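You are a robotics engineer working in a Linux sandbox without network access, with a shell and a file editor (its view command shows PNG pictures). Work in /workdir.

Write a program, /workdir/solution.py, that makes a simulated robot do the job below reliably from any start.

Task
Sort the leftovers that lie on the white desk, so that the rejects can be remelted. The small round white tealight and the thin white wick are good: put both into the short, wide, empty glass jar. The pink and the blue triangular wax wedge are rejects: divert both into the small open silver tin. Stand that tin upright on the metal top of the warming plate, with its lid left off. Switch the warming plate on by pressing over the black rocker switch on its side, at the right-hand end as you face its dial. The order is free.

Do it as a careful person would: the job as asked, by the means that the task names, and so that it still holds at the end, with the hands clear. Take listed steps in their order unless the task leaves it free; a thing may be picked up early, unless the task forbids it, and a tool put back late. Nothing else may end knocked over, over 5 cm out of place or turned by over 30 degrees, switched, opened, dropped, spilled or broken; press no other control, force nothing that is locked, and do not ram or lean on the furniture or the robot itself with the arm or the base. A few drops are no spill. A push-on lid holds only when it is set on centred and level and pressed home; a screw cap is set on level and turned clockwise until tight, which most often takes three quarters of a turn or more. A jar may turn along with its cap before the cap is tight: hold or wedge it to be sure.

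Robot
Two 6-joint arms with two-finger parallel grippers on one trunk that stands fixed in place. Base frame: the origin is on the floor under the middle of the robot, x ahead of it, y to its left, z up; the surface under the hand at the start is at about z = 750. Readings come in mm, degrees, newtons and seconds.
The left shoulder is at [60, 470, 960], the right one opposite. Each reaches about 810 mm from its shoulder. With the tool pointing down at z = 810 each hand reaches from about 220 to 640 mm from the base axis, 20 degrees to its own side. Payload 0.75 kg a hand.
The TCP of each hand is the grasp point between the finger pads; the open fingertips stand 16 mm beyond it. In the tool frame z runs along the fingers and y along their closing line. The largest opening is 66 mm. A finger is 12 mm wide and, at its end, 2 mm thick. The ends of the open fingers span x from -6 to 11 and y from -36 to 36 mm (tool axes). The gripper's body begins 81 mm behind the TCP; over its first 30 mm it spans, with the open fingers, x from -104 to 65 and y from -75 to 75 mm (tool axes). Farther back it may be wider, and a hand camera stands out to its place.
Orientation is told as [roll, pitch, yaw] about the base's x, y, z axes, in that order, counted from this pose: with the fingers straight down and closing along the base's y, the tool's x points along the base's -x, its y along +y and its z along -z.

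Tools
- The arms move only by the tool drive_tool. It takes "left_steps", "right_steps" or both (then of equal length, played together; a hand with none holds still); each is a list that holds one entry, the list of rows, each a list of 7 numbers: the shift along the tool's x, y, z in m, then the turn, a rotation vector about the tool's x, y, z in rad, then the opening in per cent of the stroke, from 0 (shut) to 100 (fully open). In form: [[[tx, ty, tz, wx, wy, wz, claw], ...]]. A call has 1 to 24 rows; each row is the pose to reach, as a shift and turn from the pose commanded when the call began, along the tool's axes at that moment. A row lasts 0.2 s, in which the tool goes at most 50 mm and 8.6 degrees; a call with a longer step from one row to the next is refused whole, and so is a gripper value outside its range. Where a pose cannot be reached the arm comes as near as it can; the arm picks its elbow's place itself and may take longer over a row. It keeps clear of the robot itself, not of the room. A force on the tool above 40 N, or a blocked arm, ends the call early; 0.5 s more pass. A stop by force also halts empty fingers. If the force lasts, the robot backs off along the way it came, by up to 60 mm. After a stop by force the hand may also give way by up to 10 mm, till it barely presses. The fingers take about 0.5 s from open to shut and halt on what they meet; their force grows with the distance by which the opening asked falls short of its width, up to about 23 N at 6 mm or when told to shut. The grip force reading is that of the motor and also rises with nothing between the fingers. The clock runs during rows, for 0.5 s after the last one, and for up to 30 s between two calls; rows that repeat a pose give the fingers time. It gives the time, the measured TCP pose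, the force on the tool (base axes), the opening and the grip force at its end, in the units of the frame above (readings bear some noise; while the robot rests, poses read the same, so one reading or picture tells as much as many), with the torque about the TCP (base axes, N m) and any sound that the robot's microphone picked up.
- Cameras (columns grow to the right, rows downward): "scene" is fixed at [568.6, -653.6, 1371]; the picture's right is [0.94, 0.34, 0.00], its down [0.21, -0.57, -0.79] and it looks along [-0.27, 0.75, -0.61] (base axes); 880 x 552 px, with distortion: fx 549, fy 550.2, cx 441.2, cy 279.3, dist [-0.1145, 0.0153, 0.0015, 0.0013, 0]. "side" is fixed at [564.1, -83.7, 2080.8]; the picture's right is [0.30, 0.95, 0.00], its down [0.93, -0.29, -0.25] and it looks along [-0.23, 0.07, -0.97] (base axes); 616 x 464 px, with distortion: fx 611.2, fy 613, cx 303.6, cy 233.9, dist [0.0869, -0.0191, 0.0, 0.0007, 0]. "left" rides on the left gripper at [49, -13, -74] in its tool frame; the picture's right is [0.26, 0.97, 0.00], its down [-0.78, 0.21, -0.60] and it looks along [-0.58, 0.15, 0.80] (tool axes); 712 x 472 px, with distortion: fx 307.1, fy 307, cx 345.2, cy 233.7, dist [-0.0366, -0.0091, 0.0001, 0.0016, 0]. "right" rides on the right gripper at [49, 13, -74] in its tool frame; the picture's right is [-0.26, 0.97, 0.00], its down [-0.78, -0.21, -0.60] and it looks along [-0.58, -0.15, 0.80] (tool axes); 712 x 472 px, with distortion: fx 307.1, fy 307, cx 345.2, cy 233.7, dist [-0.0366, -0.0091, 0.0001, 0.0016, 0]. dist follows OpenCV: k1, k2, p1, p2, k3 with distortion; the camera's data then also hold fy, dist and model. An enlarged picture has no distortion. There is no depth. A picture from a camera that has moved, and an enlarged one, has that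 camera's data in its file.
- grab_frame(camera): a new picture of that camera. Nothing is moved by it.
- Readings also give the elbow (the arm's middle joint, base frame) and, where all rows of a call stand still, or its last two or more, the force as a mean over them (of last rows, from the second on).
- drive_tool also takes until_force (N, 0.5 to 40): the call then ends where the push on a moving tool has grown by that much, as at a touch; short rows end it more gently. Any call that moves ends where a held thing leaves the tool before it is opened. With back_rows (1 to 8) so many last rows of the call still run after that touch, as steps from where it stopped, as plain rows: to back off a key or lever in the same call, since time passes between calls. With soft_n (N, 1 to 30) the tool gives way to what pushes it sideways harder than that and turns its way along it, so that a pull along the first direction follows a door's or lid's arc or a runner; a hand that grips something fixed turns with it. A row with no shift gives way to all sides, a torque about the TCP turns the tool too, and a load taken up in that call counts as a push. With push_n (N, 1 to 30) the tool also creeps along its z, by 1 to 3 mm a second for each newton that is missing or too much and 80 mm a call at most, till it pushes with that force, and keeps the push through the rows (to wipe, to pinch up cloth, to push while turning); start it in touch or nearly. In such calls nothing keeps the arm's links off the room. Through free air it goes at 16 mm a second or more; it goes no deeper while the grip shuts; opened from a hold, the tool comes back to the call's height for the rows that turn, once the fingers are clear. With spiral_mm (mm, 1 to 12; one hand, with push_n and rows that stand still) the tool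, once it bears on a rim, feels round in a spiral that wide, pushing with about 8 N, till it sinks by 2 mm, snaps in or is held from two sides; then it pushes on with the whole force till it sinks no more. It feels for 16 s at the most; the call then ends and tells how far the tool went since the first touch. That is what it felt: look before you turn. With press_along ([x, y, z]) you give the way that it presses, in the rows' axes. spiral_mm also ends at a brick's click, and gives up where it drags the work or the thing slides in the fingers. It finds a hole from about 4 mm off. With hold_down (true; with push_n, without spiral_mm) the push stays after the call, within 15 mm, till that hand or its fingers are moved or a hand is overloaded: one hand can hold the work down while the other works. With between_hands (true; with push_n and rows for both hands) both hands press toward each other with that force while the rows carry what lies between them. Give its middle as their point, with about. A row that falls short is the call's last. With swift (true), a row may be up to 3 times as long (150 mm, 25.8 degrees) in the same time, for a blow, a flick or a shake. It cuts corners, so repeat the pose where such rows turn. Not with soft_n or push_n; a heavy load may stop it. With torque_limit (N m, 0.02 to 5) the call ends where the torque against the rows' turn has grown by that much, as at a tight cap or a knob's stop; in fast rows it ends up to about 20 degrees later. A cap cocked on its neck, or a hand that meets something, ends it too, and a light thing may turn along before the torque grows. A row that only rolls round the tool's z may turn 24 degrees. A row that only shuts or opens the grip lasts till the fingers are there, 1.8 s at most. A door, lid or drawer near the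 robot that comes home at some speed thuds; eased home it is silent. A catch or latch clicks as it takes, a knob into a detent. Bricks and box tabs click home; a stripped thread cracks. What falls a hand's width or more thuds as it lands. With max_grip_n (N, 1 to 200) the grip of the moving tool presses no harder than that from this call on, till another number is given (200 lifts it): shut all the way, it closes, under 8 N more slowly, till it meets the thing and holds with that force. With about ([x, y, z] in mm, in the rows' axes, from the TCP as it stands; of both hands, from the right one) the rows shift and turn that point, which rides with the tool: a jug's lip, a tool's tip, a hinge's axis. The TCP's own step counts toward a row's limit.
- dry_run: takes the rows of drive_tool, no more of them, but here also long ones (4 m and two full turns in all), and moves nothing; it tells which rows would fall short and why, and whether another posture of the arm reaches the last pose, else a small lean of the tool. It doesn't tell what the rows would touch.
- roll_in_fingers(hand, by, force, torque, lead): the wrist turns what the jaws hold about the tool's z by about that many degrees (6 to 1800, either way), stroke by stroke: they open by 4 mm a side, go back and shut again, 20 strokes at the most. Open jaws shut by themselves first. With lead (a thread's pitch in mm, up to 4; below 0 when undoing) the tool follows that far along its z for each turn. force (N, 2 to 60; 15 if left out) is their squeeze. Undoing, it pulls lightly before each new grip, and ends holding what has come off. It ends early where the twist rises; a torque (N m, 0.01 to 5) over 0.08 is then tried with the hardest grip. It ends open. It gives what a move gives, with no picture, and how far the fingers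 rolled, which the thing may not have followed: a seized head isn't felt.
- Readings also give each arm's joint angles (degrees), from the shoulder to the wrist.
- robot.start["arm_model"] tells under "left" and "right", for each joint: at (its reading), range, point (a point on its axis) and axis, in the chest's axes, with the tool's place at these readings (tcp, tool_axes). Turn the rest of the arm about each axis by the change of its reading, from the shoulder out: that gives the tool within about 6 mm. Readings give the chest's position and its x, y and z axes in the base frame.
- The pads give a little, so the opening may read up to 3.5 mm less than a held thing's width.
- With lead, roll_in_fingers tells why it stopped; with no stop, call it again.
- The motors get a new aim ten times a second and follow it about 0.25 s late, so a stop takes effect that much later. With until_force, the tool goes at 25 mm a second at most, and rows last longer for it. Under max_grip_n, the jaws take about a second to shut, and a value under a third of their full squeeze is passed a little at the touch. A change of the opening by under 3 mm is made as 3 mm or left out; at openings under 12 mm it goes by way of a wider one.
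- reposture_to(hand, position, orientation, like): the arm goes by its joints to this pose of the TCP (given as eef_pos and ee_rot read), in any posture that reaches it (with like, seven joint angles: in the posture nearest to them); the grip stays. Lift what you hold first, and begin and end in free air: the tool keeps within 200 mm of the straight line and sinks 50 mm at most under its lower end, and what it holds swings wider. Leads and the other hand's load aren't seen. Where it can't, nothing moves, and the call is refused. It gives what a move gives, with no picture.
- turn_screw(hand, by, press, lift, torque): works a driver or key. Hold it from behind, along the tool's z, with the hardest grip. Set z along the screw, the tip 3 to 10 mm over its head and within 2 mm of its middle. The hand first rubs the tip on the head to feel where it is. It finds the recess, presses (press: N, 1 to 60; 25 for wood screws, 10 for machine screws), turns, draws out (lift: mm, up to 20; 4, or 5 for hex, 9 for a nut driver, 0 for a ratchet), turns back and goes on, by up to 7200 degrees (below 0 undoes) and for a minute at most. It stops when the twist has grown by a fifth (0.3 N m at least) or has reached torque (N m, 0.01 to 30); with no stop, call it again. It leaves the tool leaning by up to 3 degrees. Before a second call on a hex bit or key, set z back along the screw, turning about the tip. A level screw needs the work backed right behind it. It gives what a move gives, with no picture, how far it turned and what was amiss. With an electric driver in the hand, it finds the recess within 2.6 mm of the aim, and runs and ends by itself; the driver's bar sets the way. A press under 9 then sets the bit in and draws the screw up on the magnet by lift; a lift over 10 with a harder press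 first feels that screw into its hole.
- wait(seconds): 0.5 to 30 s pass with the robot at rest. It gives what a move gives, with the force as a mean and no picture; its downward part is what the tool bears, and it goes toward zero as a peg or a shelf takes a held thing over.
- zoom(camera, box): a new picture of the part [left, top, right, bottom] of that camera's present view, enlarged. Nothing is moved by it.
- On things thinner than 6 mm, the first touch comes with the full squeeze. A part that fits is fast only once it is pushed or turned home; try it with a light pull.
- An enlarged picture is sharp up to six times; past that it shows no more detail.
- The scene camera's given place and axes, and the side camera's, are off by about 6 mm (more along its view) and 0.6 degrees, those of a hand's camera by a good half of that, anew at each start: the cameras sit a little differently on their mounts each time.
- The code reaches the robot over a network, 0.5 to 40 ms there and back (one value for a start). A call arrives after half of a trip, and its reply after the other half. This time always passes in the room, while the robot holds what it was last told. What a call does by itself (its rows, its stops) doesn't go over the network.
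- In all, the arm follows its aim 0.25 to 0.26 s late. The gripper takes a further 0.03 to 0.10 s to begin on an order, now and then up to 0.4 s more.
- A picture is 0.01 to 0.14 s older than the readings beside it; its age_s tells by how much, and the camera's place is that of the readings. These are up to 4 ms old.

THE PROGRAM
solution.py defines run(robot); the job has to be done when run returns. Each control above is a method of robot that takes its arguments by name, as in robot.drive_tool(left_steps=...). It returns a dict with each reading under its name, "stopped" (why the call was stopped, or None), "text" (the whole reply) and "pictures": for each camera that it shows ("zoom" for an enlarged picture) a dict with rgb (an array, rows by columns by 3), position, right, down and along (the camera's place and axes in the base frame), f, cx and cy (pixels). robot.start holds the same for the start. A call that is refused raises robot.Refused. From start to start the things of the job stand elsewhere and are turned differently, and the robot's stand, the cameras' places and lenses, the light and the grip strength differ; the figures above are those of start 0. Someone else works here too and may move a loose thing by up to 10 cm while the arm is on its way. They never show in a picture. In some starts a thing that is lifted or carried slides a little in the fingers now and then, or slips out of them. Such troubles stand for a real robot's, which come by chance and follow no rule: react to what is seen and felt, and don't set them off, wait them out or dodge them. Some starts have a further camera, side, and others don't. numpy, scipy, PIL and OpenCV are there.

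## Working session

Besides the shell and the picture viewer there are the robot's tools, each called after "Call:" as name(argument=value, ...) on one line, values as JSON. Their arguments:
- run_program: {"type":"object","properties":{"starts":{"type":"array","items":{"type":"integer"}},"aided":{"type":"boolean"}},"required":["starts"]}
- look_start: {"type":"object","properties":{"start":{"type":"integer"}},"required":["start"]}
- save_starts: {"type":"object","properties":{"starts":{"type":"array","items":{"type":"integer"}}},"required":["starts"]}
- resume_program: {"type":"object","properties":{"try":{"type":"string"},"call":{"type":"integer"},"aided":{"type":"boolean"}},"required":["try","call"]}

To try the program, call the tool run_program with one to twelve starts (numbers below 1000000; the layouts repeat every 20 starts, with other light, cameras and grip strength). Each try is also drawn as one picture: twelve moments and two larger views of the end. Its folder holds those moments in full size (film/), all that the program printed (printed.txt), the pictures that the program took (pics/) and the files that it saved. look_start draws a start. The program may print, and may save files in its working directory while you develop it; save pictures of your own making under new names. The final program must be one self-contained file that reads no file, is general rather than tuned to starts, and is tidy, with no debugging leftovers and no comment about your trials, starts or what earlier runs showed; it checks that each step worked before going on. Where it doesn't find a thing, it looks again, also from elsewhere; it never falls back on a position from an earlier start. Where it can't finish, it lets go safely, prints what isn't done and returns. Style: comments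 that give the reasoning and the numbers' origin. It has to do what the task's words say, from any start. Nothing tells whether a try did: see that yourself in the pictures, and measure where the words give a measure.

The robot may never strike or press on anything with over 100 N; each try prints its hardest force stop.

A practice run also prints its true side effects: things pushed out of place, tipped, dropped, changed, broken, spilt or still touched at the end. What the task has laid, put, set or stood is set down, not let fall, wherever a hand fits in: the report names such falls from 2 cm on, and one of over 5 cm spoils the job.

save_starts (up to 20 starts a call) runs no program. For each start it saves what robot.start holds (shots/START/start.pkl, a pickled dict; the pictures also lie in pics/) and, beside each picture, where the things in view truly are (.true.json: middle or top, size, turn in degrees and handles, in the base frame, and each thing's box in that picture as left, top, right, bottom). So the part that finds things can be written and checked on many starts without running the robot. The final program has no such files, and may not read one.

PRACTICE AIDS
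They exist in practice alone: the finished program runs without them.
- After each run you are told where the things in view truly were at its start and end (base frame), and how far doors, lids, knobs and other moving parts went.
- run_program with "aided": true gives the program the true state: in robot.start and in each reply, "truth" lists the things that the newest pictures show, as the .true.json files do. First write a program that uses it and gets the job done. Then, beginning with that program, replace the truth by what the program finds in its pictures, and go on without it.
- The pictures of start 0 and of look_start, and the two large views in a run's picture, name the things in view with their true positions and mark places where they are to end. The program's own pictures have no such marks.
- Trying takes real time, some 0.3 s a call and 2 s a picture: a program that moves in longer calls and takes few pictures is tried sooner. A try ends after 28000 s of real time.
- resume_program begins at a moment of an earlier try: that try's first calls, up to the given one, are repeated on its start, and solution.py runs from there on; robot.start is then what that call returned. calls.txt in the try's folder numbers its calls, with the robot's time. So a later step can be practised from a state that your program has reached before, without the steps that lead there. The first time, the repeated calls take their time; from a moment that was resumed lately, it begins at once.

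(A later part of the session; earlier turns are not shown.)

```bash
cd /workdir && sed -n 1460,1913p solution.py
```

```text
        self.survey()

    def solids(self, without=None):
        solids = [PLANK] + (plate_solids(self.plate) if self.plate else [])
        solids += [solid_of(name, place) for name, place in self.places.items() if name != without]
        if "wick" in self.done and "jar" in self.places:
            solids.append(Drum(self.places["jar"].p, 55, 868.0))    # its end may stand out of the jar
        return solids

    def move(self, arm, pose, within=None):
        """Bring one arm somewhere while the other rests."""
        for other in self.arms:
            if other is not arm:
                self.rest(other)
        arm.travel(pose, self.solids(), 20 if len(arm.load) else 35, within)

    def rest(self, arm):
        if np.linalg.norm(arm.pose.p - arm.rest_pose().p) > 30:
            arm.travel(arm.rest_pose(), self.solids(), 40)

    def survey(self, again=False):
        """Find all that is still to be handled; again, from nearer and from other places."""
        for arm in self.arms:
            self.rest(arm)
        views = [camera.look(circle(165, DESK, 8) + [x, y, 0], 1.0) for camera in self.cameras for x, y in TILES]
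        for arm in self.arms:
            arm.claw = STROKE
            for x, y, lean in OVERVIEWS[arm.side]:
                pose = (overview(arm, x + 50, y + 70 * arm.chain.sign, lean + 8, 250) if again
                        else overview(arm, x, y, lean))
                if arm.joints_for(pose) is not None:
                    self.move(arm, pose)
                    views.append(arm.look())
        self.places = {}
        for name in LEAST:
            if name not in GOES_INTO or name not in self.done:
                on_plate = [square(self.plate.p, 130, 1.0)] if name == "tin" else []
                place = find(name, views, Area(*AREA, solids=tuple(self.solids())), *on_plate)
                if place:
                    self.places[name] = place

    def seek(self, name, surveys=(False, True)):
        """Make sure that a thing's place is known."""
        for again in surveys:
            if name not in self.places and not self.held:
                self.survey(again)
        if name not in self.places:
            # With a thing in hand there has been no survey, so it is too early to give up.
            raise (Failed if self.held else Lost)(f"the {name} is not to be seen")

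    def spot(self, arm, name):
        """Measure a thing's place with a hand's camera. Returns the view, or None if it has gone."""
        before, view = self.places.pop(name), arm.look()
        foot = before.p if is_level(before) else at_height(before.p, DESK)
        place = find(name, [view], square(foot, 85), near=before)
        if place and apart(place.p, before.p) < (30 if name == "wick" else 12):
            if name == "wick":
                # Fingers and their shadows blur its ends, so along its own line the survey holds.
                place = place.moved(place.R[:, 0] * place.local(before.p)[0])
            self.places[name] = place
            return view
        if self.held:
            self.follow_up(arm, name, before.p)
        return None

    def follow_up(self, arm, name, last):
        """Look for a vessel round its last place, low enough for what is held to take no harm."""
        views = []
        for shift in ((0, 0, 0), (0, 80, 0), (70, 0, 0), (0, -80, 0), (-50, 0, 0)):
            pose = looking_down(arm, last + shift, 200 + 50 * (self.held[1] == "wick"))
            if pose:
                self.move(arm, pose)
                views.append(arm.look())
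        views += [camera.look(last + circle(165, 0, 8), 1.0) for camera in self.cameras]
        place = find(name, views, square(last, 160, 1.0, self.solids() if last[2] == DESK else ()))
        if place:
            self.places[name] = place

    def has_arrived(self, name):
        """Look from above whether a thing is in its vessel, or the tin on the plate's metal top."""
        vessel = GOES_INTO.get(name, name)
        for _ in range(3):
            self.seek(vessel)
            rim = self.places[vessel].p + UP * VESSELS[vessel].rim
            looks = [(arm, pose) for arm in self.arms if (pose := looking_down(arm, rim, 80))]
            if not looks:
                raise Failed(f"no hand can look into the {vessel}")
            # The hand that looks down more steeply, or else the nearer one.
            arm, pose = min(looks, key=lambda look: (round(look[1].R[2, 2], 1), apart(look[0].pose.p, rim)))
            arm.claw = STROKE
            self.move(arm, pose)
            view = self.spot(arm, vessel)
            if view and name == "tin":
                # The top is 200 by 104 mm and the tin's foot 72 mm across.
                return bool(np.all(np.abs(self.plate.local(self.places[name].p)) < [64, 16, 1]))
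            if view:
                return lies_inside(name, view, self.places[vessel].p)
        raise Failed(f"the {vessel} was not where the hand looked for it")


# ------------------------------------------------------------------------------------------
# The job
# ------------------------------------------------------------------------------------------

HOVER = 65.0        # from this far back along the tool the camera sees a thing whole, above the fingers
HIGH_HOVER = 100.0  # and from this far the hand is above all that may have been put in its way
THIN = 12.0         # a thing no wider than this is mostly hidden by the fingers that hold it
# The steps in their order, each with what should be done before it. The wick would be in the
# tealight's way, and the plate stays cold while hands work over it.
STEPS = {"tealight": (), "wick": ("tealight",), "pink wedge": (), "blue wedge": (),
         "tin": ("pink wedge", "blue wedge"), "switch": ("tin",)}


def lookout(release, rim, name):
    """The pose from which the loaded hand checks the vessel."""
    return backed(tips_at(rim, release.R), 115 if name == "wick" else HOVER)


class Job(Desk):
    """Plans and carries out the steps."""
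    trouble = None      # what the last step that failed met with

    def target(self, name):
        """The point that a thing's releases are counted from."""
        if name == "tin":
            return self.plate.p
        return self.places[GOES_INTO[name]].p + UP * VESSELS[GOES_INTO[name]].rim

    def plan_release(self, arm, name, grip, spot=None):
        """The best release at the thing's goal or, given a spot, on the desk there; and its cost."""
        target, vessel = (self.target(name), GOES_INTO.get(name)) if spot is None else (spot, None)
        options = releases_into(name, grip, VESSELS[vessel]) if vessel else releases_level(grip)
        points = gripper_points(grip.opening)
        solids = [solid for solid in self.solids(vessel)
                  if not (isinstance(solid, Drum) and apart(solid.centre, target) < 1)]

        def extra(release):
            pose = release.tool.moved(target)
            poses = [pose, pose.moved(45 * UP)] + ([lookout(pose, target, name)] if vessel else [])
            return strain(arm, poses, points, solids)

        return cheapest(options, extra)

    def plan_grip(self, arm, name, spot):
        """The arm's best grip on a thing that is then to go to its goal or the spot; and its cost."""
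        place, solids, onward = self.places[name], self.solids(name), {}

        def extra(grip):
            pose = place.then(grip.tool)
            poses = [pose, pose.moved(-4 * UP), backed(pose, 30), backed(pose, HIGH_HOVER), pose.moved(40 * UP)]
            cost = strain(arm, poses, gripper_points(grip.opening), solids)
            # Grips that hold the thing alike are released alike.
            alike = tuple(np.round(grip.tool.local(np.zeros(3)) / 4)) + (grip.lean,)
            if cost < np.inf and alike not in onward:
                onward[alike] = self.plan_release(arm, name, grip, spot)[1]
            return cost + onward.get(alike, np.inf)

        return cheapest(grips(name, place), extra)

    def plan(self, name):
        """The arm and the grip for a thing, and a spot on the desk if it must be gripped anew there."""
        for spot in [None] + self.free_spots(name):
            (grip, _), arm = min(((self.plan_grip(arm, name, spot), arm) for arm in self.arms),
                                 key=lambda option: option[0][1])
            if grip:
                return arm, grip, spot
        raise Failed(f"no hand fits round the {name} where it lies")

    def free_spots(self, name):
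        """A few bare places on the desk, the most open and those that both arms reach first."""
        solids, need = self.solids(name), np.hypot(*BODIES[name].T[:2]).max() + 15
        spots = [np.array([x, y, DESK]) for x in range(250, 471, 20) for y in range(-260, 261, 20)]
        room = [clearance(spot, solids, need + 45) for spot in spots]
        chosen = []
        for spot, gap in sorted(zip(spots, room), key=lambda pair: 0.2 * apart(pair[0], [300, 0]) - pair[1]):
            if gap > need and len(chosen) < 4 and all(apart(spot, other) > 70 for other in chosen):
                chosen.append(spot)
        return chosen

    def plan_press(self):
        """The arm that reaches the switch, and its pose when it just touches the rocker."""
        arm, points = self.arms[1], gripper_points(0.0)
        behind_tips = points[points[:, 2] < TIP[2] - 14]

        def extra(press):
            pose, outward = self.plate.then(press.tool), self.plate.R[:, 0]
            poses = [pose, backed(pose, HOVER), pose.moved(-6 * outward), pose.moved(24 * outward)]
            return strain(arm, poses, behind_tips, self.solids())

        press, _ = cheapest(presses(), extra)
        if press is None:
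            raise Failed("the right hand cannot reach the switch")
        return arm, self.plate.then(press.tool)

    def approach(self, name):
        """Bring a hand over a thing, making sure from afar and from close by that it is still there."""
        def confirmed(leeway):
            planned = self.places[name]
            return (self.spot(arm, name) and not has_moved(name, planned, self.places[name], leeway)
                    and arm.joints_for(self.places[name].then(grip.tool).moved(-4 * UP), 4) is not None)

        for _ in range(5):
            self.seek(name)
            self.seek(GOES_INTO.get(name, name))
            arm, grip, spot = self.plan(name)
            arm.claw = grip.opening
            self.move(arm, backed(self.places[name].then(grip.tool), HIGH_HOVER))
            if confirmed(8):
                hover = arm.pose
                arm.slide(backed(self.places[name].then(grip.tool), 22))
                if confirmed(5):
                    return arm, grip, spot
                arm.slide(hover)
        raise Failed(f"the {name} was not where the hand looked for it")

    def pick(self, name):
        """Take a thing and lift it. Returns the spot to set it down at, if not at its goal."""
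        arm, grip, spot = self.approach(name)
        place = self.places.pop(name)
        pose = place.then(grip.tool)
        if name in ("tealight", "tin") or not is_level(place):
            arm.slide(pose, 8, within=1.5)
        else:
            arm.touch(pose)
            # Tilted fingers would leave the desk as they shut, so these keep pressing on it.
            if abs(pose.R[2, 1]) < 0.1:
                arm.ease()
        self.hold(arm, name, grip)
        arm.grip(0)
        self.check_width()
        arm.slide(pose.moved(35 * UP), 8)
        self.measure_hold()
        return spot

    def hold(self, arm, name, grip):
        self.held, arm.load = (arm, name, grip), grip.tool.local(BODIES[name])

    def let_go(self, opening):
        arm = self.held[0]
        self.held, arm.load = None, NO_LOAD
        arm.grip(opening)

    def check_width(self):
        arm, name, grip = self.held
        # The pads give, so the opening reads less than the thing; shut on nothing it reads zero.
        if not max(grip.width - 7, 0.5) < arm.opening < grip.width + 4:
            raise Failed(f"the fingers are {arm.opening:.1f} mm apart on the {name}, not {grip.width:.0f}")

    def measure_hold(self):
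        """A wedge passes the tin's neck with little to spare, so see how it lies in the fingers."""
        arm, name, grip = self.held
        self.check_width()
        if "wedge" in name and grip.width > THIN:
            arm.load = NO_LOAD
            view = arm.look().within(arm.pose.then(grip.tool.inverse()))
            place = find(name, [view], square(np.zeros(3), 70, 1.0))
            if place and not has_moved(name, ORIGIN, place, 20):
                grip = grip._replace(tool=place.inverse().then(grip.tool))
            self.hold(arm, name, grip)

    def over_vessel(self):
        """Carry the held thing to just over its vessel; returns the pose to let it go at."""
        vessel = GOES_INTO[self.held[1]]
        for _ in range(6):
            self.seek(vessel)
            arm, name, grip = self.held
            release, _ = self.plan_release(arm, name, grip)
            if release is None:
                raise Failed(f"the {arm.side} hand cannot bring the {name} to the {vessel}")
            planned, rim = self.places[vessel], self.target(name)
            self.move(arm, lookout(release.tool.moved(rim), rim, name))
            self.measure_hold()
            if (not self.spot(arm, vessel) or has_moved(vessel, planned, self.places[vessel], 6)
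                    or has_moved(name, grip.tool.inverse(), self.held[2].tool.inverse(), 3)):
                continue
            measured, rim = self.places[vessel], self.target(name)
            pose = release.tool.moved(rim)
            arm.travel(pose.moved(UP * (rim[2] + 12 - pose.place(arm.points())[:, 2].min())),
                       self.solids(), 15, within=1.2)
            # From here the load hides half of the rim, and the leaning hand with the wick all of
            # it. So this look only tells that the vessel is still there.
            if name == "wick" or self.spot(arm, vessel):
                self.places[vessel] = measured
                return pose
        raise Failed(f"the {vessel} was not where the hand looked for it")

    def put_in(self):
        """Lower the held thing into its vessel as far as the fingers fit, and let it go there."""
        pose = self.over_vessel()
        arm, name, _ = self.held
        self.check_width()
        if name == "wick":
            # With its tab at the far wall, 29 mm out and beside the tealight, it lies lowest in the
            # jar. It goes there once it is through the mouth and before it can touch the tealight.
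            tab, tips = pose.place([arm.load[0], TIP])
            way = unit(at_height(tab - tips, 0))
            arm.slide(pose.moved(20 * UP), 7)
            pose = pose.moved(way * np.clip(29 - (tab - self.places["jar"].p) @ way, 0, 30))
            arm.slide(pose.moved(20 * UP), 7)
        arm.slide(pose.moved(UP), 7)
        width = arm.opening
        self.let_go(width + 1.5 + LET_GO[name][0])
        if width < THIN:
            arm.slide(backed(arm.pose, 30), 8)
        else:
            # Fingers that have opened against the rim would lift the vessel, so they shut a
            # little before they rise. If they cannot, the thing is still between them.
            arm.grip(width - 12)
            if arm.opening > width - 6:
                arm.slide(arm.pose.moved(5 * UP))
                arm.grip(width + 8)
                arm.grip(width - 12)
        arm.slide(arm.pose.moved(45 * UP), 10)

    def set_down(self, spot=None):
        """Stand the held thing on the plate, or on the desk at the spot."""
        arm, name, grip = self.held
        release, _ = self.plan_release(arm, name, grip, spot)
        if release is None:
            raise Failed(f"the {arm.side} hand cannot set the {name} down")
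        target = self.target(name) if spot is None else spot
        pose = release.tool.moved(target)
        self.move(arm, pose.moved(22 * UP))
        self.check_width()
        arm.touch(pose)
        arm.ease()
        self.let_go(grip.opening)
        foot = at_height(arm.pose.then(grip.tool.inverse()).p, target[2])
        self.places[name] = Pose(foot, pose.R @ grip.tool.R.T)
        arm.slide(arm.pose.moved(30 * UP), 8)

    def deliver(self, name):
        """Bring a thing to its goal and see that it is there."""
        for _ in range(3):
            if name not in self.places:
                self.survey()
            # A thing that slipped over its vessel may have fallen into it.
            if name not in self.places and name in GOES_INTO and self.has_arrived(name):
                return
            self.seek(name, surveys=[True])
            spot = self.pick(name)
            if spot is None and name in GOES_INTO:
                self.put_in()
            else:
                self.set_down(spot)
            if spot is None and self.has_arrived(name):
                return
        raise Failed(f"the {name} is not seen at its goal")

    def press_rocker(self, aside):
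        """Press the rocker's upper half, aiming so many mm beside its middle."""
        arm, pose = self.plan_press()
        inward = -self.plate.R[:, 0]
        arm.claw = 0.0
        for distance in (HOVER, HIGH_HOVER):
            self.move(arm, backed(pose, distance))
            shift = panel_shift(arm.look(), self.plate)
            if shift is not None:
                break
        else:
            raise Failed("the switch's panel is not to be seen")
        pose = aim = pose.moved(shift + aside * self.plate.R[:, 1])
        # A run-up sets every joint moving the way that it goes on in the press.
        arm.slide(pose.moved(-24 * inward), 10)
        arm.slide(pose.moved(-7 * inward), 6)
        arm.heard = ""
        # The rocker snaps over when the arm is held back by about 5 mm, a few newtons.
        for depth in range(-5, 14, 2):
            miss = pose.p - arm.pose.p
            if "click" in arm.heard or miss @ inward + depth - 2 > 9:
                break
            aim = aim.moved(0.5 * np.clip(miss - inward * (miss @ inward), -2, 2))
            arm.slide(aim.moved(depth * inward), onward=True)
        # Its lower half now stands out, and the tips dip as the joints turn back: so away and up.
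        arm.slide(pose.moved(7 * UP - 15 * inward), 8)
        arm.slide(backed(pose, HOVER))

    def switch_on(self):
        """Press the rocker till the POWER lamp is seen lit."""
        arm, lamp = self.arms[1], self.plate.then(LAMP)
        # Tips that slide off the rocker would do so again from the same aim.
        for aside in (0.0, -2.5, 2.5):
            self.press_rocker(aside)
            self.move(arm, vantage(arm, lamp.p, *VANTAGES[0]))
            if lamp_is_lit(arm.look(lamp.place(circle(50, 0, 8))), self.plate):
                return
        raise Failed("the POWER lamp is not lit")

    def recover(self):
        """After a mishap: stand a thing that is still held on the desk, and lift the hands clear."""
        if self.held:
            arm, name, grip = self.held
            arm.feel()
            if arm.opening > 0.5 and arm.pose.place(arm.load)[:, 2].min() > DESK + 12:
                with self.reporting(f"setting the {name} down again"):
                    arm.slide(arm.pose.moved(15 * UP))
                    spots = [spot for spot in self.free_spots(name) if self.plan_release(arm, name, grip, spot)[0]]
                    self.set_down(spots[0] if spots else at_height(arm.pose.p, DESK))
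            if self.held:
                self.let_go(grip.opening)
        for arm in self.arms:
            if arm.pose.p[2] < 960:
                with self.reporting(f"lifting the {arm.side} hand"):
                    arm.slide(backed(arm.pose, 25), 8)
                    arm.slide(arm.pose.moved(30 * UP))

    @contextlib.contextmanager
    def reporting(self, step):
        """Print why a step failed and go on; whatever the trouble, a hand must still let go safely."""
        try:
            yield
        except Exception as trouble:
            self.trouble = trouble
            print(f"{step}: {trouble}")

    def attempt(self, step):
        """Do a step, up to three times; after each failure the hands are made free and safe."""
        for _ in range(3):
            with self.reporting(step):
                self.switch_on() if step == "switch" else self.deliver(step)
                self.done.add(step)
                return
            hopeless = isinstance(self.trouble, Lost)
            with self.reporting("recovering"):
                self.recover()
            if hopeless:
                return

    def work(self):
        """Go through the steps in rounds. After the first a step no longer waits for others,
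        since what it clears away may be what hinders them."""
        for waits in (True, False, False):
            todo = [step for step in STEPS if step not in self.done]
            for step in todo:
                if not waits or self.done.issuperset(STEPS[step]):
                    self.attempt(step)
            # The tin has stood unwatched since it was set down.
            if todo and "tin" in self.done:
                with self.reporting("tin"):
                    if not self.has_arrived("tin"):
                        self.done.remove("tin")


def run(robot):
    """Do the job, take the hands away, and say what is left undone."""
    job = Job(robot)
    with job.reporting("getting ready"):
        job.prepare()
        job.work()
    for arm in job.arms:
        with job.reporting("clearing the hands"):
            job.rest(arm)
    left = [step for step in STEPS if step not in job.done]
    print("Not done: " + ", ".join(left) if left else "All done.")
```

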